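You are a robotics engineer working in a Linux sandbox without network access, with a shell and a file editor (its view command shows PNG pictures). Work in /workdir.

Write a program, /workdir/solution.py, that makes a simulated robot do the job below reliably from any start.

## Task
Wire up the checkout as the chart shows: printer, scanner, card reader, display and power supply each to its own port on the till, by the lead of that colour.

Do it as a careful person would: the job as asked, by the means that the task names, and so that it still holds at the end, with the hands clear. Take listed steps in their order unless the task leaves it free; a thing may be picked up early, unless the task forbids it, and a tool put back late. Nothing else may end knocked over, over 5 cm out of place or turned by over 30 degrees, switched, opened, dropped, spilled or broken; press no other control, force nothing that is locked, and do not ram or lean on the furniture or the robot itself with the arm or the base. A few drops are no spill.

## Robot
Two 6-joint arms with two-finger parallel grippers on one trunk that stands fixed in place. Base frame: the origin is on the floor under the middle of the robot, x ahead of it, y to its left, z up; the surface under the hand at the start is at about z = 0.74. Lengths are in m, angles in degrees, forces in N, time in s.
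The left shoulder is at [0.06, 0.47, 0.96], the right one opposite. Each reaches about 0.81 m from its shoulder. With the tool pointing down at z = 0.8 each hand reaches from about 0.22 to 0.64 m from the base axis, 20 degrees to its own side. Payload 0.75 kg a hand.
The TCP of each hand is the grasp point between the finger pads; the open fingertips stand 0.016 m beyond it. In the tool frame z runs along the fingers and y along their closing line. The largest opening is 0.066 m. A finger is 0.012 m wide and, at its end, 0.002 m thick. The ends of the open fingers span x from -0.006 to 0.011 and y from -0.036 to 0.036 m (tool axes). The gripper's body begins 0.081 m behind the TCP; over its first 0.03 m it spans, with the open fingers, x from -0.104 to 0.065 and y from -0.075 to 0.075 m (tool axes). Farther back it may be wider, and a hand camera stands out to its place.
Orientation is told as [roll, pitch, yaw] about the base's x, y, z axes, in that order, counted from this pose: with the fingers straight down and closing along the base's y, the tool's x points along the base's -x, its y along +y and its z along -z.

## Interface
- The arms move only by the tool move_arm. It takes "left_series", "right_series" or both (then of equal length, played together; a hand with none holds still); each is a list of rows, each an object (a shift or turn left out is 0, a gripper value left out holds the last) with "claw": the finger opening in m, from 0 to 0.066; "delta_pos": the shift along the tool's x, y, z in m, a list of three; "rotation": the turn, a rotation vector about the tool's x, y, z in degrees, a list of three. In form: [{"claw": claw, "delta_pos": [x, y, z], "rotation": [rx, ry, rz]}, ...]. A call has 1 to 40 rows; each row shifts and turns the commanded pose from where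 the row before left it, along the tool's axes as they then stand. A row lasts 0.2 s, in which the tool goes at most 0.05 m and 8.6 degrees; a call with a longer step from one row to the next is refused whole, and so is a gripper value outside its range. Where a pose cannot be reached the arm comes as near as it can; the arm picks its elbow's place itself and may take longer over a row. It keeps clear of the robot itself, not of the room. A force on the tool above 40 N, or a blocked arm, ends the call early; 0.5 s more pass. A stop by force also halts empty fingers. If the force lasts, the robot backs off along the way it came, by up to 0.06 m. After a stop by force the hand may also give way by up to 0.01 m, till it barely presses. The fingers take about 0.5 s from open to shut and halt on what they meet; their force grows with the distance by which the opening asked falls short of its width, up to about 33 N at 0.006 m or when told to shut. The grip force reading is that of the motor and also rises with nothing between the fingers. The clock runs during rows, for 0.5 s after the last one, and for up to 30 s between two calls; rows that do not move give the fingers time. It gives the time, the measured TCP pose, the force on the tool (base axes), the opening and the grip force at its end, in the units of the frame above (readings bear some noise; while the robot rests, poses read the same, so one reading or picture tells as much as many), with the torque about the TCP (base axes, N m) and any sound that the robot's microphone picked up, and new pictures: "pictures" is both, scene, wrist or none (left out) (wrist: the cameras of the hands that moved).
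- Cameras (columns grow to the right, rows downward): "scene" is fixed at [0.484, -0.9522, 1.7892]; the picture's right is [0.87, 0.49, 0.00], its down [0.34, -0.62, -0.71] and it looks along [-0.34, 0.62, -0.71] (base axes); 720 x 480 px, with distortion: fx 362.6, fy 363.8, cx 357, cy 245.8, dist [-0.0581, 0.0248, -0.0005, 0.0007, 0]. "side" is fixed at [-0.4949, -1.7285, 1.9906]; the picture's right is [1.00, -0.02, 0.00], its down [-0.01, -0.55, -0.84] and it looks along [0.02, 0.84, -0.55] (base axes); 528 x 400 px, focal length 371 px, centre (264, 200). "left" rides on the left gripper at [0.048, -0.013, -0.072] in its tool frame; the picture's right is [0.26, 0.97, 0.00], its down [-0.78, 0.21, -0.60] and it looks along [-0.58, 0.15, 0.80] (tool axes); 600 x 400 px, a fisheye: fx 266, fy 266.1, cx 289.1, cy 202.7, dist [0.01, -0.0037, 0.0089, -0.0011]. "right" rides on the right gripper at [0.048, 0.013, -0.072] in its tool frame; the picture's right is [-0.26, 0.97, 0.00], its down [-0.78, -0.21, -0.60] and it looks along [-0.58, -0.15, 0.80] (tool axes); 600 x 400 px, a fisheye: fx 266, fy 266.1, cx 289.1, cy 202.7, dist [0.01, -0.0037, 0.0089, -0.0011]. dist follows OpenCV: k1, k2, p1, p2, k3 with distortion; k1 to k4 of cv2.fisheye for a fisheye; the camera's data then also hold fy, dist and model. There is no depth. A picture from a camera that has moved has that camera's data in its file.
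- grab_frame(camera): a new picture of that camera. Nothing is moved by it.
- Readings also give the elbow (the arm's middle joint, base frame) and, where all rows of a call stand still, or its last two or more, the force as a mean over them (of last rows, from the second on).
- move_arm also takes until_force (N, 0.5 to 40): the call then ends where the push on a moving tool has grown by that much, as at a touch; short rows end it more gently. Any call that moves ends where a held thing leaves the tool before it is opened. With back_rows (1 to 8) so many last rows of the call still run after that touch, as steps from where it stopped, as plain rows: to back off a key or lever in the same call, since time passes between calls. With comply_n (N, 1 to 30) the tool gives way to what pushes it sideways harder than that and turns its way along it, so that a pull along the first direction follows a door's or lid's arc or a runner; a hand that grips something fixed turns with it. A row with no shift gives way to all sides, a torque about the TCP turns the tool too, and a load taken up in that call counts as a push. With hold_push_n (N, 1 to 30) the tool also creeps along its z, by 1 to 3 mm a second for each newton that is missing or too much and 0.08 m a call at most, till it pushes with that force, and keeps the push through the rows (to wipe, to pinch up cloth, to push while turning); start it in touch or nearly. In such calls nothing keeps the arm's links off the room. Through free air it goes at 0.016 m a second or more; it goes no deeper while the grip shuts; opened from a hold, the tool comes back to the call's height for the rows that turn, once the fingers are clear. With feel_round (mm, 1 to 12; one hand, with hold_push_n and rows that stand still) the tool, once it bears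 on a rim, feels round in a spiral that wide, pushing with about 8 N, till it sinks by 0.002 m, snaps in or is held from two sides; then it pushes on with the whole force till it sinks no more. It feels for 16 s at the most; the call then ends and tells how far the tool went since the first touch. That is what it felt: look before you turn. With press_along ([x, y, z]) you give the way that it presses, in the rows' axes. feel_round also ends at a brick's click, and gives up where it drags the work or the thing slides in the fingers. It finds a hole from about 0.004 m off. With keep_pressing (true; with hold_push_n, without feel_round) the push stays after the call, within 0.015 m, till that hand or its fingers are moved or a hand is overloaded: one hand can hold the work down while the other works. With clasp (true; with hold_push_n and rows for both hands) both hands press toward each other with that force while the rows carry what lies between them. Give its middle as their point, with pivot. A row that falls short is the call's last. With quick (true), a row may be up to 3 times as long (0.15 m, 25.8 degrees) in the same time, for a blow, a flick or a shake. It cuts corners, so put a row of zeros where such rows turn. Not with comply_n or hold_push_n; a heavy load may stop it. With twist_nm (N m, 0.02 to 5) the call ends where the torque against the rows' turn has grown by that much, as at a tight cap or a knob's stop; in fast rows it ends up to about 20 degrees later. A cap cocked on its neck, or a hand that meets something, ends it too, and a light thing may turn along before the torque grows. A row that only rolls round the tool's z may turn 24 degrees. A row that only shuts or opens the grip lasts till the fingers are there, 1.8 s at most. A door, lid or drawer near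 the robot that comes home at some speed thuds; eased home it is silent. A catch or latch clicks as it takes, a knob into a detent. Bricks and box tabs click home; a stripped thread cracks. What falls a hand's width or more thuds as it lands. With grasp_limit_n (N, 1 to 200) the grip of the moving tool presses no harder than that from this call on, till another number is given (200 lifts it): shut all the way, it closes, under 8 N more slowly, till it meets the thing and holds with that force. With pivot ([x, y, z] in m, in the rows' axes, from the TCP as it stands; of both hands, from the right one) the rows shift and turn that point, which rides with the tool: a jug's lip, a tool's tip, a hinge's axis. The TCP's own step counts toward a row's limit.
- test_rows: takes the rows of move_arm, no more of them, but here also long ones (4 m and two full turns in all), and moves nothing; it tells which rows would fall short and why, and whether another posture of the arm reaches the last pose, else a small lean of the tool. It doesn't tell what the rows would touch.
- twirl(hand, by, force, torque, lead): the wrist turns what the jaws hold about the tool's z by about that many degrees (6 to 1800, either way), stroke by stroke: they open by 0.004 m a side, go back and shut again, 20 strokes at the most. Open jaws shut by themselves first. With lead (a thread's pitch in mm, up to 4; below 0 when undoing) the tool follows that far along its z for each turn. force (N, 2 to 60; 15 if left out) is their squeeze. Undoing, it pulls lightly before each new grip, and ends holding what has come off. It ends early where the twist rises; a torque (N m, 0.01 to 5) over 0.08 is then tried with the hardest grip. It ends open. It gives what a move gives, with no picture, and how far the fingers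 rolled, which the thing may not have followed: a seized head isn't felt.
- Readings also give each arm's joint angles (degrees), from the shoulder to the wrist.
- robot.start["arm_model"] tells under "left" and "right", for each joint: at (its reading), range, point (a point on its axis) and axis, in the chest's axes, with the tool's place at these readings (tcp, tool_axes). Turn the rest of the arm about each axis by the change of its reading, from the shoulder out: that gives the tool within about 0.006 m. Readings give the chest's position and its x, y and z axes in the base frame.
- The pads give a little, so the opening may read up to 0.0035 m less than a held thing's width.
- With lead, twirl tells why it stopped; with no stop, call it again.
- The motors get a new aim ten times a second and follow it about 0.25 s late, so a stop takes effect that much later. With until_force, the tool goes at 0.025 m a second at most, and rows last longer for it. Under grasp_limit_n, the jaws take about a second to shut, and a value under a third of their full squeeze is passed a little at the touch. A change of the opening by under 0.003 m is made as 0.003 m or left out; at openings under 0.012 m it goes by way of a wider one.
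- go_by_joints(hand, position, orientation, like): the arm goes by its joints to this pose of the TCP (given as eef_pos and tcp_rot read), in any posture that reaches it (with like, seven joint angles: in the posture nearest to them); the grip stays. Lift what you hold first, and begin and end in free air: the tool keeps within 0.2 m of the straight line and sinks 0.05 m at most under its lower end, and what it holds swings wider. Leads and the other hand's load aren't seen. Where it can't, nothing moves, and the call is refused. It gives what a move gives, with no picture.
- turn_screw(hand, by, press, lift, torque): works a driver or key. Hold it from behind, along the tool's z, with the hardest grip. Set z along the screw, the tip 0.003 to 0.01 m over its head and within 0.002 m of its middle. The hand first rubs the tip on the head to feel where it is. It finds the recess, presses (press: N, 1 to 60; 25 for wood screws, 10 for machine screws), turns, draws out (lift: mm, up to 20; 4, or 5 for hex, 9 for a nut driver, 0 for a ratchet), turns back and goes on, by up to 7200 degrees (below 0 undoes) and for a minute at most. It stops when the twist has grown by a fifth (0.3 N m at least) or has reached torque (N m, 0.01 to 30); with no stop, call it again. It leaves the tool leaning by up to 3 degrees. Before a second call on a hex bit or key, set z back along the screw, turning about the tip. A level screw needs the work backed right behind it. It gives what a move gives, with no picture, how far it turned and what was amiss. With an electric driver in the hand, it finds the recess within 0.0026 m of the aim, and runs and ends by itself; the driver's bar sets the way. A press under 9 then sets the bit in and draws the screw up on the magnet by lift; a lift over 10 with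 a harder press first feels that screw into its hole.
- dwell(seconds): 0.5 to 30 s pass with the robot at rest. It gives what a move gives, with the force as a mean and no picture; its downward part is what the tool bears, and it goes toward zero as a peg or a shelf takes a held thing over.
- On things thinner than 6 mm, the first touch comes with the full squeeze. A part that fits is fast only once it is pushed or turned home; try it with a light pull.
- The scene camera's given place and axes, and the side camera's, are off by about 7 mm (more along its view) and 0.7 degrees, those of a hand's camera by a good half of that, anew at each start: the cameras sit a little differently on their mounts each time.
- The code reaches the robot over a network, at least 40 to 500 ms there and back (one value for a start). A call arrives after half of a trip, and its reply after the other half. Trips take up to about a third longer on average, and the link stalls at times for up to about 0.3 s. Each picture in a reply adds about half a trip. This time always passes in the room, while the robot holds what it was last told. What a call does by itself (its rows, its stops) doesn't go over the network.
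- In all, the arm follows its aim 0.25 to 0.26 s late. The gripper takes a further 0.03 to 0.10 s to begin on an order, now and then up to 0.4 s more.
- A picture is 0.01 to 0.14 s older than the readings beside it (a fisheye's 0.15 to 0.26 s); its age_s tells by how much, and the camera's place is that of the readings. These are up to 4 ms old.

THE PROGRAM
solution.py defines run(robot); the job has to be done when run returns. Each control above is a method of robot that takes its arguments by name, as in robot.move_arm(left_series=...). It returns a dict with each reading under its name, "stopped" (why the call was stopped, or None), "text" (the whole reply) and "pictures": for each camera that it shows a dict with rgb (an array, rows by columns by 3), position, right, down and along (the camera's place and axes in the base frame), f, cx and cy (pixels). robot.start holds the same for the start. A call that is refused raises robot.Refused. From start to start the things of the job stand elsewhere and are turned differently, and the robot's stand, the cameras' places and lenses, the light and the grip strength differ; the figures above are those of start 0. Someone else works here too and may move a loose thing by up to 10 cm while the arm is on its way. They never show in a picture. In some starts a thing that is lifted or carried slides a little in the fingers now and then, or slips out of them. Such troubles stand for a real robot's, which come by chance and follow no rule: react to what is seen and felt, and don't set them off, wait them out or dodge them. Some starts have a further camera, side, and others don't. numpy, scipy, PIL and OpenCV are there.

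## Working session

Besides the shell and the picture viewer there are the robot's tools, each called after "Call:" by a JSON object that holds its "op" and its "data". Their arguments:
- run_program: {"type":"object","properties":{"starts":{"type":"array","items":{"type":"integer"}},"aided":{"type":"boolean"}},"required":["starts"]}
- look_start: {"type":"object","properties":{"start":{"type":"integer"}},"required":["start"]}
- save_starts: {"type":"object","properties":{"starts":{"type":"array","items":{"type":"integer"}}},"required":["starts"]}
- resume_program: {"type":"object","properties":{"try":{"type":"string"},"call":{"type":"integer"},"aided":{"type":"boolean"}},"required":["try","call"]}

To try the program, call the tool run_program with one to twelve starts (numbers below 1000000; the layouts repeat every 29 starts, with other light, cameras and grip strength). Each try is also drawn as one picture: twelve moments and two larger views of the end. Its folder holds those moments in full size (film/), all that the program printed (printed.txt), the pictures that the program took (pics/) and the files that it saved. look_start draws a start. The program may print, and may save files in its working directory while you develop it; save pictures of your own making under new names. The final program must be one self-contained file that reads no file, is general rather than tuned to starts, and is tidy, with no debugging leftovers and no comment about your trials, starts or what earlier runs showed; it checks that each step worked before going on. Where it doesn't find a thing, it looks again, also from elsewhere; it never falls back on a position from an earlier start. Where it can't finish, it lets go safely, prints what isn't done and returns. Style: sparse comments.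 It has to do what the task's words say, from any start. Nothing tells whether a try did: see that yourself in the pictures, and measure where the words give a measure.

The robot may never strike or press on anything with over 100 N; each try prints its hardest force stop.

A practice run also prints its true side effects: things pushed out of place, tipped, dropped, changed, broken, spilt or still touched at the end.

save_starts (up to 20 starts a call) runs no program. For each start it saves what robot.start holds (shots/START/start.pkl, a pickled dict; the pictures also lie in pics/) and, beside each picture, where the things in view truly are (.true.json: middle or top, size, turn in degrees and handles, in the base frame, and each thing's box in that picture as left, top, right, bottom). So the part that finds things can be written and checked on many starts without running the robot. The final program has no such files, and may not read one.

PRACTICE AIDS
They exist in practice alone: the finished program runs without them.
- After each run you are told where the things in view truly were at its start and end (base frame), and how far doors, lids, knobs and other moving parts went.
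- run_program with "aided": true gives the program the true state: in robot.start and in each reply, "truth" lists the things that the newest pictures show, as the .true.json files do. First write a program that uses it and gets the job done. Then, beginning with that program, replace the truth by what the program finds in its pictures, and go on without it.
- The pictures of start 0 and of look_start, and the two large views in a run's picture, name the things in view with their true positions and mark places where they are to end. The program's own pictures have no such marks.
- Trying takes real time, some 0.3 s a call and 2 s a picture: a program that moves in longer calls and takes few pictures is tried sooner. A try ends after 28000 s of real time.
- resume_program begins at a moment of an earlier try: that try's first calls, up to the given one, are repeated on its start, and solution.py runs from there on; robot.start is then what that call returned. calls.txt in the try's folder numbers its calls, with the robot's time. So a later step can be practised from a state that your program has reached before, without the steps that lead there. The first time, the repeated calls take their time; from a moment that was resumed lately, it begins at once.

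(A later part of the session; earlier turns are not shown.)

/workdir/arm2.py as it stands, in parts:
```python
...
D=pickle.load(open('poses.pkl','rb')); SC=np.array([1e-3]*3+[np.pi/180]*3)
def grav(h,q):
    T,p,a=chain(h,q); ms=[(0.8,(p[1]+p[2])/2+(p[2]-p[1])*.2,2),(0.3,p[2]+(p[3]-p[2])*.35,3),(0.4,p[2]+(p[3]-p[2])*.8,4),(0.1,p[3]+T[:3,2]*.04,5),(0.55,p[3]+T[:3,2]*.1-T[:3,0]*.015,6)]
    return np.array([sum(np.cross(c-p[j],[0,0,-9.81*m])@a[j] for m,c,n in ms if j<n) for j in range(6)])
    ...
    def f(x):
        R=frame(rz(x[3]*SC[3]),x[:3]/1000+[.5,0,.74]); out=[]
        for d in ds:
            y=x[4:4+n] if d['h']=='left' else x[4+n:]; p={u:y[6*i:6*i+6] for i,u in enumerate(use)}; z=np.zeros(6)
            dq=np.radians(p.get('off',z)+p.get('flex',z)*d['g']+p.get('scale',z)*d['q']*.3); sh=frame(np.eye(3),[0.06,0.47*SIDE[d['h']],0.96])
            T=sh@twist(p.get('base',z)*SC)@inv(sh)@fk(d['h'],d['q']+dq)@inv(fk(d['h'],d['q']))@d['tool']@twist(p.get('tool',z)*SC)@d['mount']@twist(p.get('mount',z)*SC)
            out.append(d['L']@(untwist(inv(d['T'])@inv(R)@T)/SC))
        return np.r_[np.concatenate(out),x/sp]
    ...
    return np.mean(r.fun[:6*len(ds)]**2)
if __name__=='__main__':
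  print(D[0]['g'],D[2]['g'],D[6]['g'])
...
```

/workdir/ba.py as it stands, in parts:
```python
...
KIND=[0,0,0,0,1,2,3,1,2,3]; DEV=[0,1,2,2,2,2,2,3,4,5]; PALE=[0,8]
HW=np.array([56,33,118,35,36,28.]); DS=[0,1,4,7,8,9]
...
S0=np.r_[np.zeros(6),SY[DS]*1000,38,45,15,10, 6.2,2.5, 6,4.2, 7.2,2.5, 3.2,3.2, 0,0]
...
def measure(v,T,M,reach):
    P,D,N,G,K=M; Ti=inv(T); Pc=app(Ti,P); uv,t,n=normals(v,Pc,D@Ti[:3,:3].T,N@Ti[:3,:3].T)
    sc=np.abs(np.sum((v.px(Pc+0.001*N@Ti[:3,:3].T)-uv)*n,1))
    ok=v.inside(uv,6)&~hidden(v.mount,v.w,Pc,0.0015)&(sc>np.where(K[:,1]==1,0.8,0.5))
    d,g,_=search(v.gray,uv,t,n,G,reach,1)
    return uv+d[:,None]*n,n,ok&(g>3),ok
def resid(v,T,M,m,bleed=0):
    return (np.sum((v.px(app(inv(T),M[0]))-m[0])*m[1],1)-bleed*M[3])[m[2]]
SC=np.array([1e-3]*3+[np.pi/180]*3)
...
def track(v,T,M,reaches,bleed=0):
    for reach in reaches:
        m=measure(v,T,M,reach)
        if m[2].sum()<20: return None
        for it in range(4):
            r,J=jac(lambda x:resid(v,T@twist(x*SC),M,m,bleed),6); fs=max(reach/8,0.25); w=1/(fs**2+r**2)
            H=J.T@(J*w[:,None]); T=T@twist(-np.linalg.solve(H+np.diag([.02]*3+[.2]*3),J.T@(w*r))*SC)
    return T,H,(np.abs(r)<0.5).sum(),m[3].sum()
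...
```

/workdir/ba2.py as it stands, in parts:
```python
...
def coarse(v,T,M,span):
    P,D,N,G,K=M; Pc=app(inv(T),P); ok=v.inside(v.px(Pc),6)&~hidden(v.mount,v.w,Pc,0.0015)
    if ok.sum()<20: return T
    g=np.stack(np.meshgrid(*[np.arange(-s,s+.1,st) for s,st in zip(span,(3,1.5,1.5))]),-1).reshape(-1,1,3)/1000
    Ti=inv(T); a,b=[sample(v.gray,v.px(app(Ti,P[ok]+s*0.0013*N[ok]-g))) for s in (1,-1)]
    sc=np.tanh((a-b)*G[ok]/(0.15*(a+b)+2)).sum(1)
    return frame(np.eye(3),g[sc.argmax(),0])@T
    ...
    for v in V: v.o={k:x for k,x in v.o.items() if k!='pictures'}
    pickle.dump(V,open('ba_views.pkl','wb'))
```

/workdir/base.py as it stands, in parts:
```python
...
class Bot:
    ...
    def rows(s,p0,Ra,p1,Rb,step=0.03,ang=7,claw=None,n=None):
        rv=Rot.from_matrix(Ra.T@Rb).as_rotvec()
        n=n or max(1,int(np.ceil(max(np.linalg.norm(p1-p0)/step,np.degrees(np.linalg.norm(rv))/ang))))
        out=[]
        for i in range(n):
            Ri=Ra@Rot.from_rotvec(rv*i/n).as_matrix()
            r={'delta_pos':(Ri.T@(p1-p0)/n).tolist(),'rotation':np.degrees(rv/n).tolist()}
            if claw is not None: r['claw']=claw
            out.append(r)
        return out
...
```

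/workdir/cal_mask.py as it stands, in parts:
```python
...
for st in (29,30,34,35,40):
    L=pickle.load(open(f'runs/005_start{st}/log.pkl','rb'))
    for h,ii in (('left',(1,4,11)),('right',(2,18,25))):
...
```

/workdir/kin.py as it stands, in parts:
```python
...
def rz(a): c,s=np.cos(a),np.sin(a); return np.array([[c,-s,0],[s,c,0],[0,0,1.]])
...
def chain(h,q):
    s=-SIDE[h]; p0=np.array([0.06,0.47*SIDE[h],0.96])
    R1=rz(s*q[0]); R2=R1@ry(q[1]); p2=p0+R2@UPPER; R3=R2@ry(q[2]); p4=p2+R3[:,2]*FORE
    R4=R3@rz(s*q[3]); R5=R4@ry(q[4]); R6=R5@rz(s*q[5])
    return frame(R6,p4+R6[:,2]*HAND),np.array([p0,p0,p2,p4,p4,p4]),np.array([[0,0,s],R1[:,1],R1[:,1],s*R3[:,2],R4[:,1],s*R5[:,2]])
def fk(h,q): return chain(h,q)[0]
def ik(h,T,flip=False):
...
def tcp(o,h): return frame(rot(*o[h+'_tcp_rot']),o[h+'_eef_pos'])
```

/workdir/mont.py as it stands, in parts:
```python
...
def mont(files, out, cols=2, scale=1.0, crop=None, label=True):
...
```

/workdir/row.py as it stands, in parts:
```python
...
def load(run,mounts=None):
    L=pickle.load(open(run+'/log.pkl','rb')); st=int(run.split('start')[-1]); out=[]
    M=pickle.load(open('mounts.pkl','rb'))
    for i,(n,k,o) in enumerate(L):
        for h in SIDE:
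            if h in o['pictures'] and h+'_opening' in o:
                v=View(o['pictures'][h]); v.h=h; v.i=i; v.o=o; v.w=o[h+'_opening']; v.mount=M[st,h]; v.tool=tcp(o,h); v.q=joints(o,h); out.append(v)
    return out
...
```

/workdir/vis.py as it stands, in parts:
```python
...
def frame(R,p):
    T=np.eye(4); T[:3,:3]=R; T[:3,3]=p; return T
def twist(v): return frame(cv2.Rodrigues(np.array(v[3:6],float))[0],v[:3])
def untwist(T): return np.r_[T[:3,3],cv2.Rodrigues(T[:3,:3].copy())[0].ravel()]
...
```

```bash
cd /workdir; cat > arm3.py <<'E'
from arm2 import *
# globals: tool corr(6, mirrored) , flex(6), backlash by gravity sign(6), link lengths(3), row z
MIR={'left':np.array([1,1,1,1,1,1.]),'right':np.array([1,-1,1,-1,1,-1.])}
sts=sorted({d['st'] for d in D}); NG=22; NL=4+2*12
GP=np.r_[[3]*3,[1]*3,[.3,.3,.5,2,2,2],[1e-3]*6,[1,1,1],2]
LP=np.r_[50,100,1e-3,2,np.tile(np.r_[1,.7,.7,2,2,2,.4,.4,.6,.12,.12,.08],2)]
def res(d,g,x):
    R=frame(rz(x[3]*SC[3]),x[:3]/1000+[.5,0,.74+g[21]/1000]); y=x[4:16] if d['h']=='left' else x[16:]
    dq=np.radians(y[:6]+g[6:12]*d['g']+g[12:18]*np.tanh(d['g']/0.05))
    F,p,a=chain(d['h'],d['q']+dq); F=F.copy(); F[:3,3]+=(p[2]-p[1])/.306*g[18]/1000+(p[3]-p[2])/.3*g[19]/1000+(p[2]-p[1])*0*g[20]
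    T=F@inv(fk(d['h'],d['q']))@d['tool']@twist(g[:6]*SC*MIR[d['h']])@d['mount']@twist(y[6:]*SC)
    return untwist(inv(d['T'])@inv(R)@T)/SC
def jac(f,n,e=1e-3):
    r=f(np.zeros(n)); return r,np.stack([(f(e*np.eye(n)[i])-r)/e for i in range(n)],1)
def solve(GP,LP):
    g=np.zeros(NG); X={s:np.zeros(NL) for s in sts}
    for it in range(5):
        n=NG+NL*len(sts); A=np.diag(1/np.r_[GP,np.tile(LP,len(sts))]**2); b=A@np.r_[g,np.concatenate([X[s] for s in sts])]; ch=[]
        for d in D:
            k=sts.index(d['st']); idx=np.r_[:NG,NG+k*NL:NG+(k+1)*NL]
            r,J=jac(lambda z:d['L']@res(d,g+z[:NG],X[d['st']]+z[NG:]),NG+NL); w=1/(1+r@r/20) if it>0 else 1
            A[np.ix_(idx,idx)]+=w*J.T@J; b[idx]+=w*J.T@r; ch.append(r@r/6)
        s=-np.linalg.solve(A,b); g+=s[:NG]
        for k,st in enumerate(sts): X[st]+=s[NG+k*NL:NG+(k+1)*NL]
    print('chi',np.median(ch).round(2),np.mean(np.minimum(ch,10)).round(2),'g',g)
    return g,X
g,X=solve(GP,LP)
for s in sts: print(s,X[s][:10],X[s][16:22])
print(np.std([X[s] for s in sts],0))
for i in (5,6,7,8,9,10,13,19,20,21,22,23,24,27):
    r=np.array([untwist(d['mount']@twist(res(d,g,X[d['st']])*SC)@inv(d['mount']))/SC for d in D if d['i']==i]); print(i,np.median(r,0),np.median(np.abs(r-np.median(r,0)),0)*1.48)
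GP[12:18]=1; solve(GP,LP)
E
time python arm3.py
```

```text
chi 1.6 2.8 g [-1.72  0.66  0.06  0.1  -0.33  0.48  0.    0.01  0.05 -0.13  0.07  0.67  0.   -0.    0.   -0.    0.    0.   -0.09  0.54  0.    2.06]
29 [-0.13 34.55  0.   -0.68  0.23 -0.61  0.38  1.53 -3.34  1.88] [-0.99 -0.44  0.49  1.23 -0.45  0.53]
30 [-4.33 39.01  0.    0.08 -1.02 -0.45  0.67  3.52 -0.65 -0.49] [-0.32 -0.49 -0.2   1.69 -0.09  3.05]
31 [-5.02 43.94  0.    0.65 -0.93 -0.16 -0.05  1.03  1.58 -0.2 ] [ 1.24 -0.03 -0.33 -1.23 -1.56  1.04]
32 [-5.63 85.31 -0.   -0.67  1.03  0.22 -0.05 -1.59 -1.15  1.5 ] [-0.95 -0.27  0.37  0.94  1.53 -0.45]
33 [-2.82 44.2   0.    0.37 -0.85 -0.24  0.1   1.55  0.33 -2.26] [-2.7  -1.66  1.18 10.33 -2.3  -1.31]
34 [-3.39 -7.11 -0.    0.38 -1.02 -0.32  0.86  1.57 -0.55  0.58] [ 0.43 -0.1  -0.28  0.28 -1.26 -0.58]
35 [-3.   -5.86  0.    0.48  0.05 -0.16 -0.03 -1.89  0.72  0.98] [ 0.45 -0.12  0.02  0.51 -1.88 -1.36]
36 [-8.12 42.08 -0.    0.54 -0.68 -0.23  0.37  0.85  1.71 -2.75] [ 1.13  0.29 -0.04 -2.04 -0.8   0.45]
37 [-2.91 35.7  -0.   -0.6   1.78  0.29 -0.25 -3.94 -1.82  2.19] [ 0.2   0.68 -0.15 -2.74  0.48 -4.3 ]
38 [-2.22 88.76 -0.    0.04 -0.51 -0.33  0.39  1.56 -1.17 -2.59] [ 0.96  0.23 -0.24 -2.65 -1.01 -3.51]
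39 [-1.96 34.11  0.   -0.65 -0.46 -0.4   0.32  3.7  -2.5   2.4 ] [-1.12 -0.33  0.04  1.73  0.83  2.17]
40 [  4.57 -10.     0.     0.26  -0.67  -0.33   0.27   1.98  -2.5   -1.4 ] [ 0.23  0.35 -0.36 -0.46 -2.94  4.19]
[ 2.98 30.44  0.    0.5   0.85  0.25  0.31  2.14  1.56  1.81  0.64  0.46  0.43  0.18  0.06  0.03  1.1   0.56  0.43  3.3   1.26  2.38  0.65  0.31  0.8   0.22  0.08  0.04]
5 [ 0.22 -0.39 -0.38 -0.11 -0.02  0.03] [0.37 0.47 0.41 0.09 0.09 0.06]
6 [ 0.01  0.02  0.04 -0.   -0.05 -0.04] [0.28 0.16 0.07 0.04 0.04 0.02]
7 [ 0.13 -0.04  0.03  0.04 -0.05  0.01] [0.39 0.21 0.22 0.04 0.06 0.03]
8 [-1.05  0.02 -1.05  0.07  0.66  0.03] [0.16 0.42 0.33 0.1  0.08 0.08]
9 [-1.21 -0.15 -1.48 -0.11  0.72 -0.02] [0.27 1.23 0.34 0.5  0.15 0.36]
10 [-1.1   0.72 -0.97  0.19  0.41  0.18] [0.9  1.26 1.63 0.49 0.35 0.35]
13 [ 0.83  0.24  1.18  0.12 -0.39  0.07] [0.32 1.52 0.45 0.35 0.15 0.26]
19 [ 0.17 -0.19  0.19 -0.04 -0.11 -0.03] [0.56 0.53 0.4  0.12 0.13 0.09]
20 [ 0.12  0.01  0.02  0.   -0.07  0.02] [0.21 0.15 0.21 0.05 0.08 0.03]
21 [ 0.14 -0.07  0.03  0.01 -0.07 -0.01] [0.38 0.31 0.26 0.03 0.04 0.06]
22 [-1.14  0.05 -0.98 -0.    0.6  -0.02] [0.41 0.68 0.55 0.12 0.21 0.08]
23 [-1.15 -0.13 -1.3  -0.03  0.65 -0.05] [0.63 0.62 0.48 0.27 0.34 0.06]
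24 [-0.34 -0.36 -1.28 -0.03  0.32 -0.01] [1.46 1.47 0.5  0.36 0.6  0.33]
27 [ 1.06 -0.83  1.16 -0.2  -0.34 -0.07] [1.1  1.46 0.43 0.27 0.24 0.26]
chi 1.62 2.77 g [-1.61  0.71  0.11  0.09 -0.3   0.5   0.    0.01  0.06 -0.07 -0.41  0.29  0.   -0.23  0.11 -0.17  0.04  1.43 -0.27  0.84  0.    1.87]
real	0m15.362s
user	0m15.316s
sys	0m0.090s
```

```bash
cd /workdir; cat > ba3.py <<'E'
from ba2 import *
from arm2 import grav
YS=np.array([345,195,90,45,0,-45,-90,-185,-290,-385.])
# a, top, bot, xtop, xbot, xside, holes(8), hole top dz, hole top dx, hole bot dx, foot dx, dz, scale, bleed
S=np.r_[15,9.6,9.6,0,0,0, 6.75,2.86,6.62,4.49,7.63,2.86,3.05,3.05, 0,0,0, 0.6,2, 0, 0.05]
SPR=np.r_[1,1,1,1,1,1,[1]*8,.5,.5,.5,2,2,1,.2]; SPR[5]=1e-3; SPR[16]=1e-3
def model(S):
    P=[];D=[];N=[];G=[];K=[]
    def add(p,n,d,g,k): P.append(p);N.append(n);D.append(d);G.append(g);K.append(k)
    for k in range(10):
        c=np.array([0,YS[k]*(1+S[19]/1000),40]); sg=1 if k in PALE else -1; a,b=S[6+2*KIND[k]:8+2*KIND[k]]
        for s in (1,-1):
            for u in (-.75,-.38,0,.38,.75): add(c+([S[3],u*15,S[1]] if s>0 else [S[4],u*15,-S[2]]),[0,0,s],[0,1,0],sg,(k,0))
            for u in (-.6,0,.6): add(c+[S[5],s*S[0],u*10],[0,s,0],[0,0,1],sg,(k,0))
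            if KIND[k]<3:
                for u in (-.45,0,.45): add(c+([S[15],u*a,b+S[14]] if s>0 else [S[16],u*a,-b]),[0,0,s],[0,1,0],1,(k,1))
                add(c+[0,s*a,0],[0,s,0],[0,0,1],1,(k,1))
        if KIND[k]==3:
            for t in np.arange(8)*np.pi/4:
                n=np.array([0,np.cos(t),np.sin(t)]); add(c+n*[0,a,b],n,np.cross([1,0,0],n),1,(k,1))
    for d in (1,2,3,5):
        for y in np.linspace(-HW[d]+6,HW[d]-6,int(HW[d]/5)): add([S[17],YS[DS[d]]*(1+S[19]/1000)+y,S[18]],[0,0,-1],[0,1,0],1,(DS[d],2))
    return np.array(P)/1000,np.array(D,float),np.array(N,float),np.array(G),np.array(K)
MIR={'left':np.array([1,1,1,1,1,1.]),'right':np.array([1,-1,1,-1,1,-1.])}
if __name__=='__main__':
  V=pickle.load(open('ba_views.pkl','rb')); sts=sorted({v.st for v in V}); NS=len(S); NG=19; NL=28
  GP=np.r_[[3]*3,[1]*3,[.3,.3,.5,2,2,2],[1e-3]*6,1e-3]
  if len(sys.argv)>1: GP[12:18]=1
  LP=np.r_[50,100,1e-3,2,np.tile(np.r_[1,.5,.5,2.5,2,2.5,.4,.4,.6,.12,.12,.08],2)]
  def res(v,g,x):
    R=frame(rz(x[3]*SC[3]),x[:3]/1000+[.5,0,.74+g[18]/1000]); y=x[4:16] if v.h=='left' else x[16:]
    dq=np.radians(y[:6]+g[6:12]*v.g+g[12:18]*np.tanh(v.g/0.05))
    T=fk(v.h,v.q+dq)@v.rest@twist(g[:6]*SC*MIR[v.h])@v.mount@twist(y[6:]*SC)
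    return untwist(inv(v.T)@inv(R)@T)/SC
  for v in V: v.T=frame(np.eye(3),[0,0,0.002])@v.T; v.g=grav(v.h,v.q); v.rest=inv(fk(v.h,v.q))@v.tool
  g=np.zeros(NG); X={s:np.zeros(NL) for s in sts}; S0=S.copy()
  for it in range(6):
    M=model(S); Ms=[model(S+1e-2*np.eye(NS)[i]) for i in range(NS)]; n=NS+NG+NL*len(sts)
    A=np.diag(1/np.r_[SPR,GP,np.tile(LP,len(sts))]**2); b=A@np.r_[S-S0,g,np.concatenate([X[s] for s in sts])]; ch=[]
    for v in V:
        q=track(v,v.T,M,(3,),S[-1]); v.ok=bool(q) and q[2]>0.85*q[3]
        if not v.ok: continue
        v.T=q[0]; m=measure(v,v.T,M,3); r,J=jac(lambda x:resid(v,v.T@twist(x*SC),M,m,S[-1]),6)
        Js=np.stack([(resid(v,v.T,Ms[i],m,S[-1]+1e-2*(i==NS-1))-r)/1e-2 for i in range(NS)],1); w=1/(0.2**2+r**2)
        H=np.linalg.inv(J.T@(J*w[:,None])+1e-3*np.eye(6)); C=Js.T@(J*w[:,None])
        A[:NS,:NS]+=0.1*(Js.T@(Js*w[:,None])-C@H@C.T); b[:NS]+=0.1*(Js.T@(w*r)-C@H@J.T@(w*r))
        L=np.linalg.cholesky(np.linalg.inv(H+np.diag([.1]*3+[.03]*3)**2)).T
        k=sts.index(v.st); idx=np.r_[:NS+NG,NS+NG+k*NL:NS+NG+(k+1)*NL]
        e,Je=jac(lambda z:L@res(v,g+z[:NG],X[v.st]+z[NG:]),NG+NL); Je=np.c_[L@H@C.T,Je]; w=1/(1+e@e/20) if it else 1
        A[np.ix_(idx,idx)]+=w*Je.T@Je; b[idx]+=w*Je.T@e; ch.append(e@e/6); v.H=np.linalg.inv(H)
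    s=-np.linalg.solve(A,b); S=S+s[:NS]; g+=s[NS:NS+NG]
    for k,st in enumerate(sts): X[st]+=s[NS+NG+k*NL:NS+NG+(k+1)*NL]
  print('chi',np.median(ch).round(2),np.mean(np.minimum(ch,10)).round(2),'g',g,'\nS',S)
  print(np.std([X[s] for s in sts],0)); print(np.mean([X[s] for s in sts],0))
  for i in (5,6,7,8,9,10,13,19,20,21,22,23,24,27):
    r=np.array([untwist(v.mount@twist(res(v,g,X[v.st])*SC)@inv(v.mount))/SC for v in V if v.i==i and v.ok]); print(i,np.median(r,0),np.median(np.abs(r-np.median(r,0)),0)*1.48)
  pickle.dump((S,g,X),open('ba3.pkl','wb'))
E
time python ba3.py; python ba3.py 1 | head -3
```

```text
chi 1.01 1.91 g [-0.69  0.93 -0.48  0.08 -0.03  0.45  0.    0.01 -0.03 -0.39 -0.11  1.14  0.   -0.    0.    0.   -0.    0.   -0.  ] 
S [15.12  9.73  9.62 -0.03  0.11  0.    6.74  2.88  6.64  4.53  7.62  2.88  3.08  3.04  0.08 -0.16 -0.    1.78  0.88  0.84  0.04]
[ 3.01 30.44  0.    0.5   0.87  0.24  0.31  2.13  1.56  1.81  0.71  0.61  0.56  0.17  0.09  0.04  1.12  0.51  0.35  3.34  1.25  2.38  0.72  0.52  0.83  0.24  0.09  0.04]
[-3.98 35.38 -0.    0.01 -0.23 -0.2   0.36  0.82 -0.74 -0.01 -0.01 -0.02  0.1  -0.05 -0.05 -0.02 -0.12 -0.13  0.14  0.65 -0.72 -0.03 -0.01  0.02 -0.09  0.04 -0.05 -0.02]
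5 [ 0.05 -0.49 -0.41 -0.12  0.02  0.04] [0.19 0.37 0.36 0.1  0.08 0.07]
6 [ 0.07 -0.07 -0.02 -0.01 -0.   -0.03] [0.27 0.18 0.1  0.05 0.08 0.02]
7 [ 0.03  0.06 -0.01  0.04 -0.04 -0.  ] [0.23 0.19 0.27 0.06 0.08 0.02]
8 [ 0.06  0.07  0.06  0.04 -0.01  0.02] [0.21 0.36 0.3  0.11 0.1  0.09]
9 [ 0.08 -0.18 -0.08 -0.1  -0.04  0.  ] [0.15 0.61 0.31 0.27 0.12 0.16]
10 [ 0.06  0.57  0.32  0.17 -0.12  0.15] [1.   1.16 1.12 0.45 0.28 0.3 ]
13 [-0.08  0.28 -0.28  0.11 -0.02  0.08] [0.62 1.6  0.48 0.39 0.26 0.31]
19 [ 0.01 -0.04  0.02  0.01 -0.02 -0.04] [0.33 0.61 0.44 0.1  0.06 0.07]
20 [ 0.05  0.05 -0.04  0.02 -0.02  0.01] [0.06 0.09 0.14 0.06 0.06 0.04]
21 [ 0.09 -0.16 -0.04  0.02 -0.05 -0.  ] [0.33 0.28 0.18 0.06 0.08 0.04]
22 [-0.1   0.07  0.02 -0.02  0.01 -0.02] [0.35 0.97 0.49 0.12 0.18 0.09]
23 [ 0.09 -0.03 -0.1  -0.07  0.02 -0.04] [0.85 0.59 0.49 0.1  0.3  0.13]
24 [ 0.79 -0.06 -0.19  0.   -0.35 -0.  ] [1.   1.18 0.26 0.35 0.41 0.33]
27 [ 0.1  -0.92 -0.34 -0.24  0.16 -0.03] [1.56 1.24 0.5  0.24 0.25 0.2 ]
chi 0.95 1.8 g [-0.31  0.86 -0.74  0.12  0.1   0.44  0.    0.02 -0.05 -0.57 -0.1   0.15  0.   -0.22  0.29  0.32 -0.01  0.73 -0.  ] 
S [15.13  9.58  9.8   0.29  0.38  0.    6.74  2.89  6.62  4.56  7.62  2.89  3.08  3.06 -0.02  0.01 -0.    2.03  0.63  1.08  0.04]
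[ 3.   30.42  0.    0.5   0.87  0.23  0.31  2.13  1.56  1.81  0.71  0.62  0.58  0.17  0.1   0.04  1.12  0.51  0.35  3.35  1.26  2.38  0.72  0.55  0.85  0.25  0.08  0.04]
real	0m12.177s
user	0m12.143s
sys	0m0.202s
```

```bash
cd /workdir; cat > arm4.py <<'E'
from ba3 import *
S,g,X=pickle.load(open('ba3.pkl','rb')); M=model(S)
def pred(v,g,x):
    R=frame(rz(x[3]*SC[3]),x[:3]/1000+[.5,0,.74+g[18]/1000]); y=x[4:16] if v.h=='left' else x[16:]; gr=grav(v.h,v.q)
    dq=np.radians(y[:6]+g[6:12]*gr+g[12:18]*np.tanh(gr/0.05))
    return inv(R)@fk(v.h,v.q+dq)@inv(fk(v.h,v.q))@v.tool@twist(g[:6]*SC*MIR[v.h])@v.mount@twist(y[6:]*SC),R
for st in range(29,41):
    for v in load(f'runs/005_start{st}'):
        if v.i in (14,15,28,29):
            T,R=pred(v,g,X[st]); P,D,N,G,K=M
            q=track(v,coarse(v,T,M,(15,12,12)),M,(5,3,3,2),S[-1])
            if q and q[2]>0.8*q[3] and q[2]>45 and v.i in (15,29):
                e=untwist(inv(T)@q[0])/SC
                # best explanation by wrist joints
                J=np.stack([untwist(inv(fk(v.h,v.q)@v.mount)@fk(v.h,v.q+1e-4*np.eye(6)[j])@v.mount)/SC/np.degrees(1e-4) for j in range(6)],1)
                C=np.linalg.inv(q[1])+np.diag([.3]*3+[.05]*3)**2; Pq=np.diag([.3,.3,.3,1.5,1.5,1.5])**2
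                dq=Pq@J.T@np.linalg.solve(J@Pq@J.T+C,e)
                print(st,v.i,q[2],'tcp err',untwist(v.mount@inv(T)@q[0]@inv(v.mount))/SC,'dq',dq,'g',grav(v.h,v.q)[3:],np.degrees(v.q[3:]).round())
E
python arm4.py
```

```text
29 29 65 tcp err [-0.09  1.36 -0.36 -0.06 -0.8   0.28] dq [-0.22 -0.16  0.28  1.02  0.12 -0.54] g [-0.22 -0.01  0.  ] [ 35.  44. -91.]
31 29 60 tcp err [ 1.08  1.95 -0.24 -0.58 -0.96  0.09] dq [-0.48 -0.1   0.38  1.29  0.53 -1.23] g [-0.22 -0.01  0.  ] [ 35.  43. -91.]
32 15 75 tcp err [-2.27  2.25  0.76  0.71 -0.68 -0.37] dq [ 0.11  0.15 -0.18  0.67  0.17  0.11] g [-0.22 -0.01  0.  ] [ 35.  43. -91.]
33 29 62 tcp err [ 6.92  0.13 -1.9  -0.33 -1.01  0.04] dq [-1.01 -0.29  0.65  0.78  0.22 -1.04] g [-0.22 -0.01  0.  ] [ 35.  43. -91.]
34 15 46 tcp err [-1.08  1.04 -0.12  0.04 -0.36 -0.49] dq [-0.01  0.02 -0.05  0.44 -0.06  0.2 ] g [-0.22 -0.01  0.  ] [ 35.  43. -91.]
35 29 74 tcp err [-0.    1.5  -0.14 -0.11 -0.76  0.2 ] dq [-0.14 -0.13  0.3   0.97  0.05 -0.53] g [-0.22 -0.01  0.  ] [ 35.  43. -91.]
36 29 67 tcp err [ 0.35  1.14 -0.41 -0.01 -0.67  0.11] dq [-0.27 -0.17  0.3   0.89  0.1  -0.71] g [-0.22 -0.    0.  ] [ 35.  43. -90.]
37 15 56 tcp err [-4.76 -1.76 -0.58  0.2  -0.1  -1.  ] dq [ 0.2  -0.14 -0.11  0.53  0.43  0.5 ] g [-0.22 -0.01  0.  ] [ 35.  43. -90.]
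37 29 60 tcp err [-1.25  2.58  0.39  0.33 -0.32  0.16] dq [ 0.   -0.2   0.31  0.73 -0.05 -0.45] g [-0.22 -0.01  0.  ] [ 35.  43. -91.]
38 15 72 tcp err [-1.16  0.97  0.53  0.53 -0.87 -0.37] dq [-0.09  0.05  0.04  0.99  0.17 -0.32] g [-0.22  0.   -0.  ] [ 34.  43. -90.]
39 29 58 tcp err [ 1.84  2.38 -1.1  -0.25 -0.76  0.22] dq [-0.56 -0.31  0.45  0.97  0.49 -0.87] g [-0.22 -0.01  0.  ] [ 35.  43. -91.]
40 29 87 tcp err [-0.14  2.41 -0.61  0.16 -0.39  0.4 ] dq [-0.09 -0.37  0.38  0.54  0.08 -0.04] g [-0.22 -0.    0.  ] [ 35.  43. -91.]
```

```bash
cd /workdir; cat > arm5.py <<'E'
from ba3 import *
S,g,X=pickle.load(open('ba3.pkl','rb')); M=model(S)
exec(open('arm4.py').read().split('for st in')[0].split('M=model(S)')[1])
V=[v for v in pickle.load(open('ba_views.pkl','rb')) if v.i not in (14,15,28,29,11,12,25,26)]
for st in range(29,41):
    for v in load(f'runs/005_start{st}'):
        if v.i in (14,15,28,29,11,12,25,26):
            T,R=pred(v,g,X[st]); q=track(v,coarse(v,T,M,(15,12,12)),M,(5,3,3,2),S[-1])
            if q and q[2]>0.8*q[3] and q[2]>25:
                v.T=frame(np.eye(3),[0,0,-0.002])@q[0]; v.st=st; v.o=None; V.append(v); print(v.i,end=' ')
pickle.dump(V,open('ba_views.pkl','wb'))
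E
python arm5.py; sed -i 's/for i in (5,6,7,8,9,10,13,19,20,21,22,23,24,27):/for i in sorted({v.i for v in V if v.ok}):/' ba3.py; python ba3.py;  python ba3.py 1
```

```text
12 14 26 28 29 12 14 28 12 14 28 29 12 14 15 26 28 29 12 14 28 29 12 14 15 25 26 28 12 14 25 26 28 29 12 14 26 28 29 12 14 15 26 28 29 12 14 15 26 28 29 12 14 28 29 12 14 15 25 26 28 29 chi 1.49 2.59 g [-0.92  0.16 -0.07  0.1  -0.18  0.49  0.    0.01  0.01 -0.14  0.06  1.11  0.   -0.    0.   -0.    0.    0.   -0.  ] 
S [15.11  9.85  9.44 -0.27 -0.14  0.    6.71  2.9   6.61  4.53  7.63  2.88  3.09  3.04  0.13 -0.25 -0.    1.45  1.21 -0.11  0.04]
[ 3.31 30.5   0.    0.51  0.92  0.23  0.29  2.11  1.54  1.84  0.3   0.55  0.58  0.11  0.04  0.02  1.21  0.41  0.29  3.27  1.26  2.35  0.45  0.51  0.66  0.13  0.07  0.04]
[-3.53 36.   -0.    0.06 -0.31 -0.24  0.34  0.81 -0.76 -0.03  0.32  0.06  0.04 -0.05 -0.04 -0.03 -0.15 -0.14  0.08  0.61 -0.74 -0.05  0.32 -0.06 -0.04  0.04 -0.04 -0.03]
5 [ 0.34 -0.23 -0.35 -0.11 -0.01  0.03] [0.22 0.61 0.3  0.08 0.08 0.08]
6 [ 0.11 -0.03  0.04 -0.01 -0.   -0.05] [0.27 0.31 0.12 0.06 0.07 0.02]
7 [ 0.11 -0.02  0.08  0.03 -0.07 -0.02] [0.33 0.27 0.28 0.1  0.08 0.03]
8 [-0.04 -0.04  0.02  0.03  0.04 -0.01] [0.18 0.45 0.46 0.08 0.09 0.1 ]
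9 [ 0.13 -0.32 -0.24 -0.15 -0.05 -0.04] [0.21 0.82 0.3  0.38 0.09 0.26]
10 [ 0.24  0.71  0.06  0.15 -0.17  0.21] [1.4  1.53 1.55 0.46 0.37 0.47]
12 [-0.57 -0.17 -0.2  -0.01  0.09  0.18] [1.01 1.21 0.76 0.29 0.21 0.2 ]
13 [ 0.33  0.33 -0.23  0.09 -0.05  0.06] [0.97 1.65 0.49 0.33 0.24 0.26]
14 [-0.44 -0.13  0.01 -0.08  0.18 -0.1 ] [0.56 0.55 0.25 0.2  0.16 0.16]
15 [ 0.28 -1.07 -0.14 -0.25  0.1   0.01] [1.2  1.24 0.15 0.2  0.13 0.09]
19 [ 0.27 -0.29 -0.08 -0.   -0.09 -0.04] [0.91 0.81 0.55 0.13 0.15 0.08]
20 [ 0.21 -0.06 -0.12  0.   -0.1   0.01] [0.45 0.43 0.31 0.09 0.13 0.04]
21 [ 0.17 -0.1  -0.1   0.03 -0.07  0.  ] [0.5  0.39 0.28 0.1  0.08 0.06]
22 [ 0.06  0.38  0.22 -0.01 -0.02 -0.03] [0.43 1.19 0.51 0.2  0.18 0.17]
23 [ 0.47 -0.07 -0.07 -0.09 -0.1  -0.06] [1.24 0.45 0.48 0.12 0.41 0.19]
24 [ 0.74 -0.35 -0.3  -0.06 -0.3  -0.03] [0.81 1.43 0.56 0.52 0.32 0.42]
25 [-1.34  0.66  0.19  0.08  0.27 -0.2 ] [0.36 2.09 0.48 0.6  0.2  0.26]
26 [-1.03  0.51 -0.23  0.14  0.32 -0.16] [0.33 0.66 0.39 0.33 0.19 0.08]
27 [ 0.29 -0.61 -0.07 -0.25 -0.02 -0.01] [1.68 0.93 0.92 0.27 0.44 0.16]
28 [-0.71  0.2   0.63  0.25  0.22  0.17] [0.5  0.64 0.47 0.2  0.15 0.13]
29 [-0.69  0.08  0.34  0.11  0.12  0.13] [0.81 0.63 0.23 0.31 0.18 0.14]
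chi 1.53 2.61 g [-0.9   0.16 -0.08  0.11 -0.19  0.49  0.    0.01  0.01 -0.11 -0.03  0.19  0.   -0.19  0.22 -0.01  0.01  0.96  0.  ] 
S [15.11  9.86  9.43 -0.26 -0.12  0.    6.72  2.88  6.62  4.52  7.63  2.86  3.1   3.04  0.16 -0.25 -0.    1.46  1.21 -0.07  0.04]
[ 3.3  30.5   0.    0.51  0.92  0.23  0.29  2.11  1.54  1.84  0.3   0.56  0.58  0.1   0.04  0.02  1.21  0.41  0.29  3.27  1.25  2.37  0.44  0.46  0.66  0.12  0.07  0.04]
[-3.52 36.    0.    0.06 -0.32 -0.05  0.13  0.81 -0.76 -0.03  0.33  0.04  0.03 -0.04 -0.04 -0.03 -0.16  0.05 -0.12  0.61 -0.74 -0.04  0.33 -0.04 -0.03  0.04 -0.04 -0.03]
5 [ 0.38 -0.24 -0.36 -0.1  -0.02  0.03] [0.23 0.6  0.37 0.08 0.09 0.08]
6 [ 0.15 -0.01  0.04 -0.01 -0.01 -0.05] [0.27 0.32 0.13 0.07 0.08 0.02]
7 [ 0.13 -0.01  0.09  0.03 -0.07 -0.02] [0.27 0.24 0.27 0.1  0.08 0.03]
8 [-0.04 -0.04  0.02  0.03  0.03 -0.01] [0.16 0.43 0.42 0.09 0.11 0.08]
9 [ 0.14 -0.28 -0.3  -0.15 -0.05 -0.06] [0.22 0.84 0.31 0.45 0.11 0.26]
10 [ 0.38  0.78  0.15  0.18 -0.22  0.22] [1.34 1.4  1.35 0.47 0.38 0.41]
12 [-0.51 -0.07 -0.27  0.01  0.08  0.16] [0.93 1.08 0.92 0.25 0.23 0.24]
13 [ 0.4   0.47 -0.14  0.06 -0.07  0.09] [1.   1.77 0.47 0.38 0.24 0.25]
14 [-0.4  -0.12 -0.04 -0.07  0.16 -0.09] [0.63 0.58 0.27 0.21 0.15 0.18]
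15 [ 0.28 -1.18 -0.09 -0.25  0.    0.07] [0.61 0.96 0.25 0.19 0.25 0.19]
19 [ 0.22 -0.31 -0.09 -0.   -0.08 -0.04] [0.58 0.95 0.61 0.13 0.12 0.09]
20 [ 0.21 -0.07 -0.09 -0.01 -0.1   0.01] [0.47 0.41 0.31 0.09 0.13 0.04]
21 [ 0.17 -0.13 -0.08  0.02 -0.06  0.  ] [0.43 0.42 0.29 0.11 0.07 0.06]
22 [ 0.12  0.34  0.22 -0.03 -0.   -0.03] [0.32 1.23 0.56 0.23 0.2  0.18]
23 [ 0.5  -0.2  -0.12 -0.1  -0.13 -0.08] [1.34 0.34 0.48 0.11 0.45 0.12]
24 [ 0.71 -0.15 -0.27 -0.02 -0.23 -0.04] [0.85 1.44 0.67 0.42 0.38 0.5 ]
25 [-1.17  0.78  0.14  0.12  0.22 -0.14] [0.34 2.13 0.49 0.61 0.23 0.27]
26 [-0.94  0.43 -0.22  0.1   0.29 -0.16] [0.37 0.83 0.31 0.36 0.18 0.07]
27 [ 0.87 -0.93  0.02 -0.29 -0.02 -0.09] [1.6  1.01 0.91 0.21 0.53 0.18]
28 [-0.66  0.21  0.62  0.25  0.23  0.13] [0.44 0.67 0.57 0.19 0.12 0.15]
29 [-0.69  0.08  0.3   0.11  0.11  0.14] [0.78 0.67 0.2  0.27 0.17 0.15]
```

```bash
cd /workdir; cat > lag1.py <<'E'
from arm2 import *
import matplotlib; matplotlib.use('Agg'); import matplotlib.pyplot as plt
fig,ax=plt.subplots(4,6,figsize=(18,11))
for r,st in enumerate((29,30,31,33)):
    L=pickle.load(open(f'runs/005_start{st}/log.pkl','rb'))
    for h,c in (('left','b'),('right','r')):
        C=tcp(L[0][2],h); qa=ik(h,C); pts=[]
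        for n,k,o in L[1:]:
            if h+'_series' not in k: continue
            qs=[ik(h,C)]
            for row in k[h+'_series']:
                C=C@twist(np.r_[row.get('delta_pos',[0]*3),np.radians(row.get('rotation',[0]*3))]); qs.append(ik(h,C))
            qs=np.array(qs); dq=np.diff(qs,axis=0); dq=dq[np.abs(dq).max(1)>1e-6]
            if len(dq)==0: continue
            qa=ik(h,tcp(o,h)); pts.append((np.degrees(dq[-2:].sum(0)),np.degrees(qs[-1]-qa),grav(h,qa)))
        p=np.array(pts)
        for j in range(6): ax[r,j].scatter(np.clip(p[:,0,j],-6,6),p[:,1,j],c=c,s=10+np.abs(p[:,2,j])**2*(2 if j<3 else 300)); ax[r,j].grid(True)
plt.tight_layout(); plt.savefig('v/a.png',dpi=80)
E
python lag1.py; python -c "
import pickle
L=pickle.load(open('/workdir/runs/005_start29/log.pkl','rb')); o=L[7][2]; print(o['text']); print({k:v for k,v in o['pictures']['left'].items() if k!='rgb'}); print(o['truth'][:2]); print(o.keys())"
```

```text
time_s: 15.0
left_eef_pos: [0.3683, 0.0622, 0.921]
left_tcp_rot: [-0.2, -45.2, 0.2]
left_wrist_force: [-1.3, 3.8, 0.3]
left_mean force: [-1.34, 3.45, 0.16]
left_moment: [-0.05, -0.02, -0.12]
left_opening: 0.066
left_finger_force: 0.0
left_joint angles: [67.8, 24.5, 0.0, 94.7, -53.5, 54.6, 98.0]
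left_elbow: [0.128, 0.3052, 1.208]
right_eef_pos: [0.3305, -0.2961, 0.9594]
right_tcp_rot: [0.1, 10.3, 0.2]
right_wrist_force: [0.9, 0.5, 0.1]
right_mean force: [2.02, 1.28, -0.2]
right_moment: [-0.02, -0.01, -0.04]
right_opening: 0.066
right_finger_force: 0.0
right_joint angles: [29.5, 2.0, 0.0, 107.9, 5.3, 79.1, 27.9]
right_elbow: [0.1209, -0.4358, 1.2581]
left joints allow a turn about the tool's z of: [270.0, -70.0]
chest position: [-0.0001, -0.0, 0.96]
chest axes: [[1.0, 0.0, 0.0], [0.0, 1.0, 0.0], [0.0, 0.0, 1.0]]
head pan, tilt: [-9.5, 47.2]
{'position': array([0.2822, 0.0492, 0.9387]), 'right': array([-0.1819,  0.9661, -0.1832]), 'down': array([0.1241, 0.2075, 0.9704]), 'along': array([ 0.9755,  0.1538, -0.1577]), 'f': 266.0, 'cx': 289.1, 'cy': 202.7, 'fy': 266.1, 'dist': array([ 0.01  , -0.0037,  0.0089, -0.0011]), 'model': 'fisheye', 'age_s': 0.205}
[{'name': 'grey lead', 'centre': [0.409, -0.145, 0.742], 'corners': [[0.401, -0.222, 0.745], [0.49, -0.105, 0.742], [0.428, -0.075, 0.742], [0.335, -0.209, 0.742]], 'top_z': 0.745}, {'name': 'grey plug', 'centre': [0.411, -0.242, 0.745], 'size': [0.017, 0.01, 0.049], 'yaw': -151.0, 'tilt': 90, 'foot_top_z': [0.74, 0.75]}]
dict_keys(['stopped', 'text', 'time_s', 'left_eef_pos', 'left_tcp_rot', 'left_wrist_force', 'left_mean force', 'left_moment', 'left_opening', 'left_finger_force', 'left_joint angles', 'left_elbow', 'right_eef_pos', 'right_tcp_rot', 'right_wrist_force', 'right_mean force', 'right_moment', 'right_opening', 'right_finger_force', 'right_joint angles', 'right_elbow', "left joints allow a turn about the tool's z of", 'chest position', 'chest axes', 'head pan, tilt', 'truth', 'pictures'])Traceback (most recent call last):
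  File "/workdir/lag1.py", line 2, in <module>
    import matplotlib; matplotlib.use('Agg'); import matplotlib.pyplot as plt
    ^^^^^^^^^^^^^^^^^
ModuleNotFoundError: No module named 'matplotlib'
```

View /workdir/v/a.png

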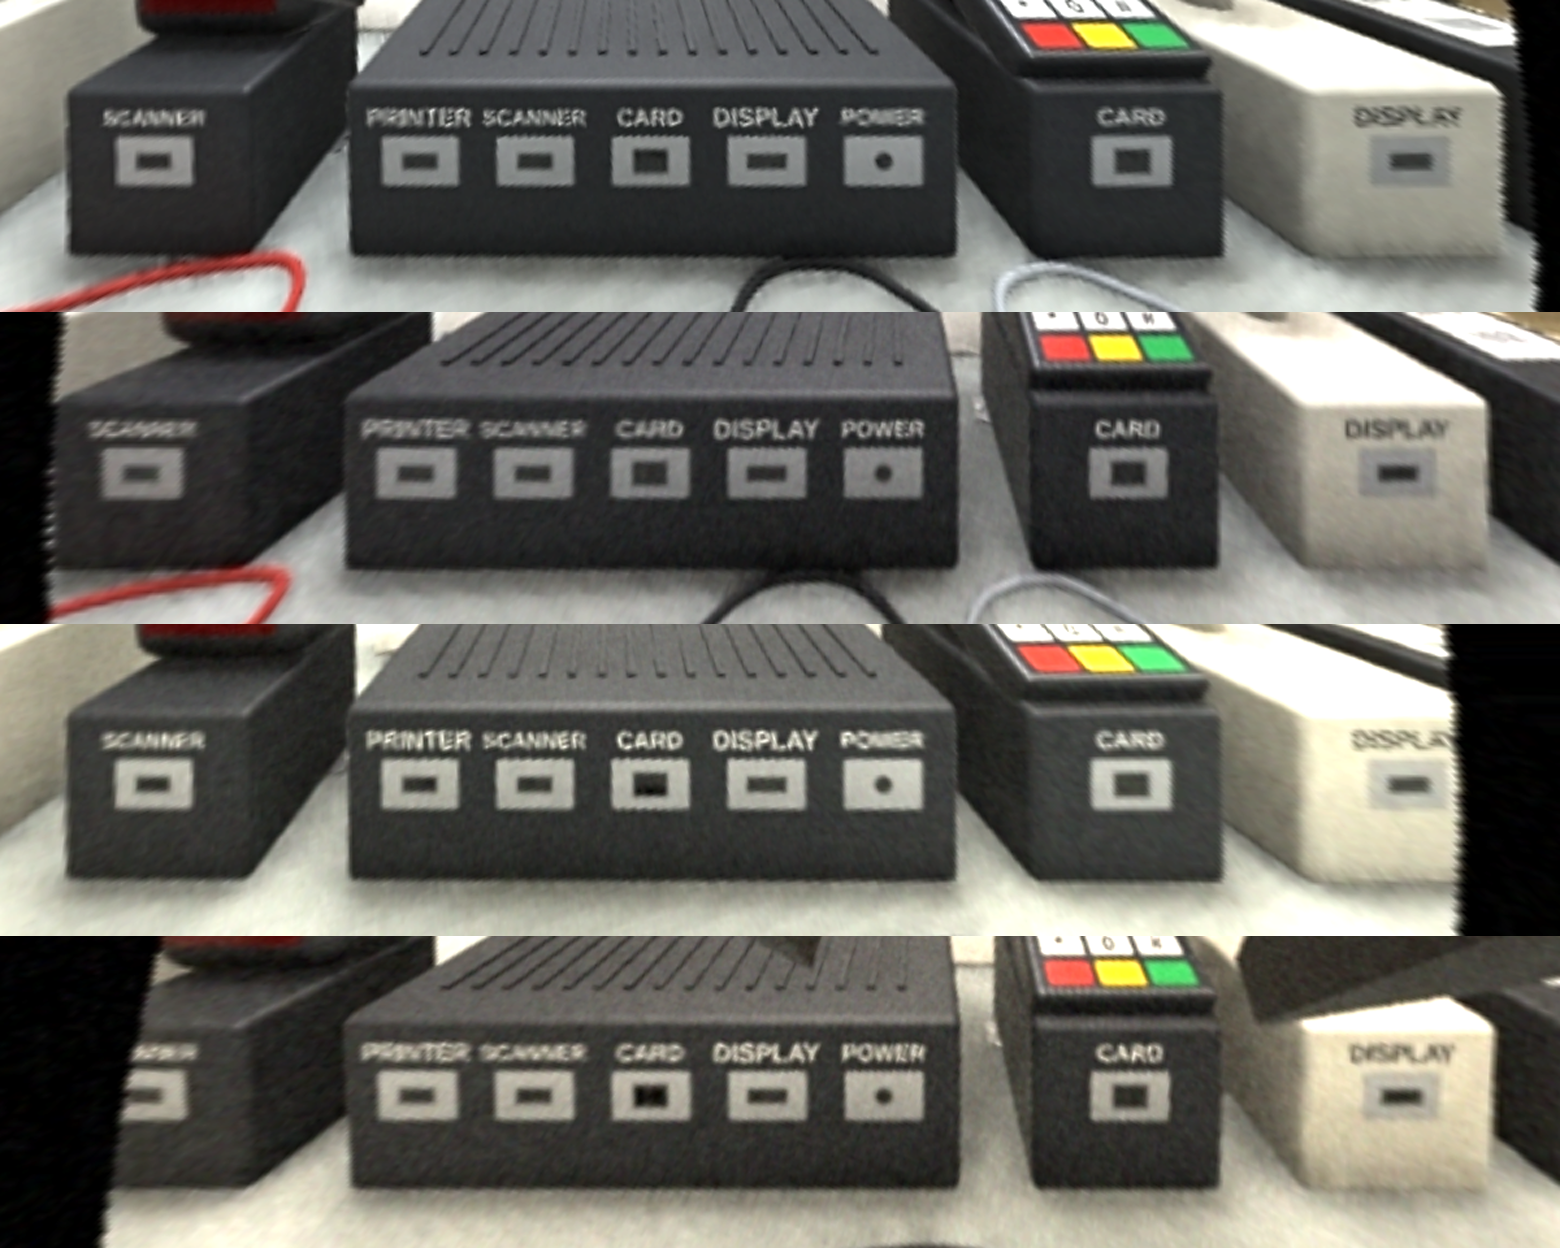

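```bash
cd /workdir; cat > plot.py <<'E'
import numpy as np, cv2
COL=[(200,0,0),(0,0,220),(0,150,0),(0,140,220),(160,0,160),(120,120,0),(60,60,60)]
def plot(series,title='',w=300,h=240,line=False,xr=None,yr=None):
    im=np.full((h,w,3),255,np.uint8); a=np.vstack([np.c_[x,y] for x,y in series])
    lo,hi=np.nanmin(a,0),np.nanmax(a,0)
    if xr: lo[0],hi[0]=xr
    if yr: lo[1],hi[1]=yr
    pad=(hi-lo)*.05+1e-9; lo=lo-pad; hi=hi+pad
    f=lambda x,y:(int((x-lo[0])/(hi[0]-lo[0])*(w-1)),int((hi[1]-y)/(hi[1]-lo[1])*(h-1)))
    for k in (0,1):
        s=10**np.floor(np.log10((hi[k]-lo[k])/4)); s*=[m for m in (1,2,5,10) if (hi[k]-lo[k])/(s*m)<9][0]
        for t in np.arange(np.ceil(lo[k]/s),hi[k]/s)*s:
            c=(150,)*3 if abs(t)<1e-12 else (225,)*3
            if k==0: cv2.line(im,f(t,lo[1]),f(t,hi[1]),c); cv2.putText(im,f'{t:.3g}',(f(t,0)[0]+2,h-4),0,.33,(0,0,0))
            else: cv2.line(im,f(lo[0],t),f(hi[0],t),c); cv2.putText(im,f'{t:.3g}',(2,f(0,t)[1]-2),0,.33,(0,0,0))
    for (x,y),c in zip(series,COL*9):
        p=[f(u,v) for u,v in zip(x,y) if np.isfinite(u+v)]
        for q in p: cv2.circle(im,q,2,c,-1)
        if line and p: cv2.polylines(im,[np.array(p)],False,c)
    cv2.putText(im,title,(40,12),0,.45,(0,0,0)); cv2.rectangle(im,(0,0),(w-1,h-1),(0,0,0)); return im
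E
cat > lag1.py <<'E'
from arm2 import *
from plot import plot; from mont import mont
P={}
for st in range(29,41):
    L=pickle.load(open(f'runs/005_start{st}/log.pkl','rb')); pts=[]
    for h in ('left','right'):
        C=tcp(L[0][2],h)
        for n,k,o in L[1:]:
            if h+'_series' not in k: continue
            qs=[ik(h,C)]
            for row in k[h+'_series']:
                C=C@twist(np.r_[row.get('delta_pos',[0]*3),np.radians(row.get('rotation',[0]*3))]); qs.append(ik(h,C))
            qs=np.array(qs); dq=np.diff(qs,axis=0); dq=dq[np.abs(dq).max(1)>1e-6]
            if len(dq)==0: continue
            qa=ik(h,tcp(o,h)); T,p,a=chain(h,qa); tau=np.cross(a,T[:3,3]-p)@o[h+'_mean force']+a@o[h+'_moment']
            pts.append((np.degrees(dq[-2:].sum(0)),np.degrees(qs[-1]-qa),grav(h,qa),tau))
    P[st]=np.array(pts)
ims=[plot([(np.clip(p[:,0,j],-8,8),p[:,1,j]) for p in list(P.values())[:6]],f'j{j+1} lag vs last move') for j in range(6)]
ims+=[plot([(p[:,2,j],p[:,1,j]) for p in list(P.values())[:6]],f'j{j+1} lag vs grav') for j in range(6)]
ims+=[plot([(p[:,1,j],p[:,3,j]) for p in list(P.values())[:6]],f'j{j+1} tau vs lag') for j in range(6)]
mont(ims,'v/a.png',6)
E
python lag1.py
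```

```text
(no output)
```

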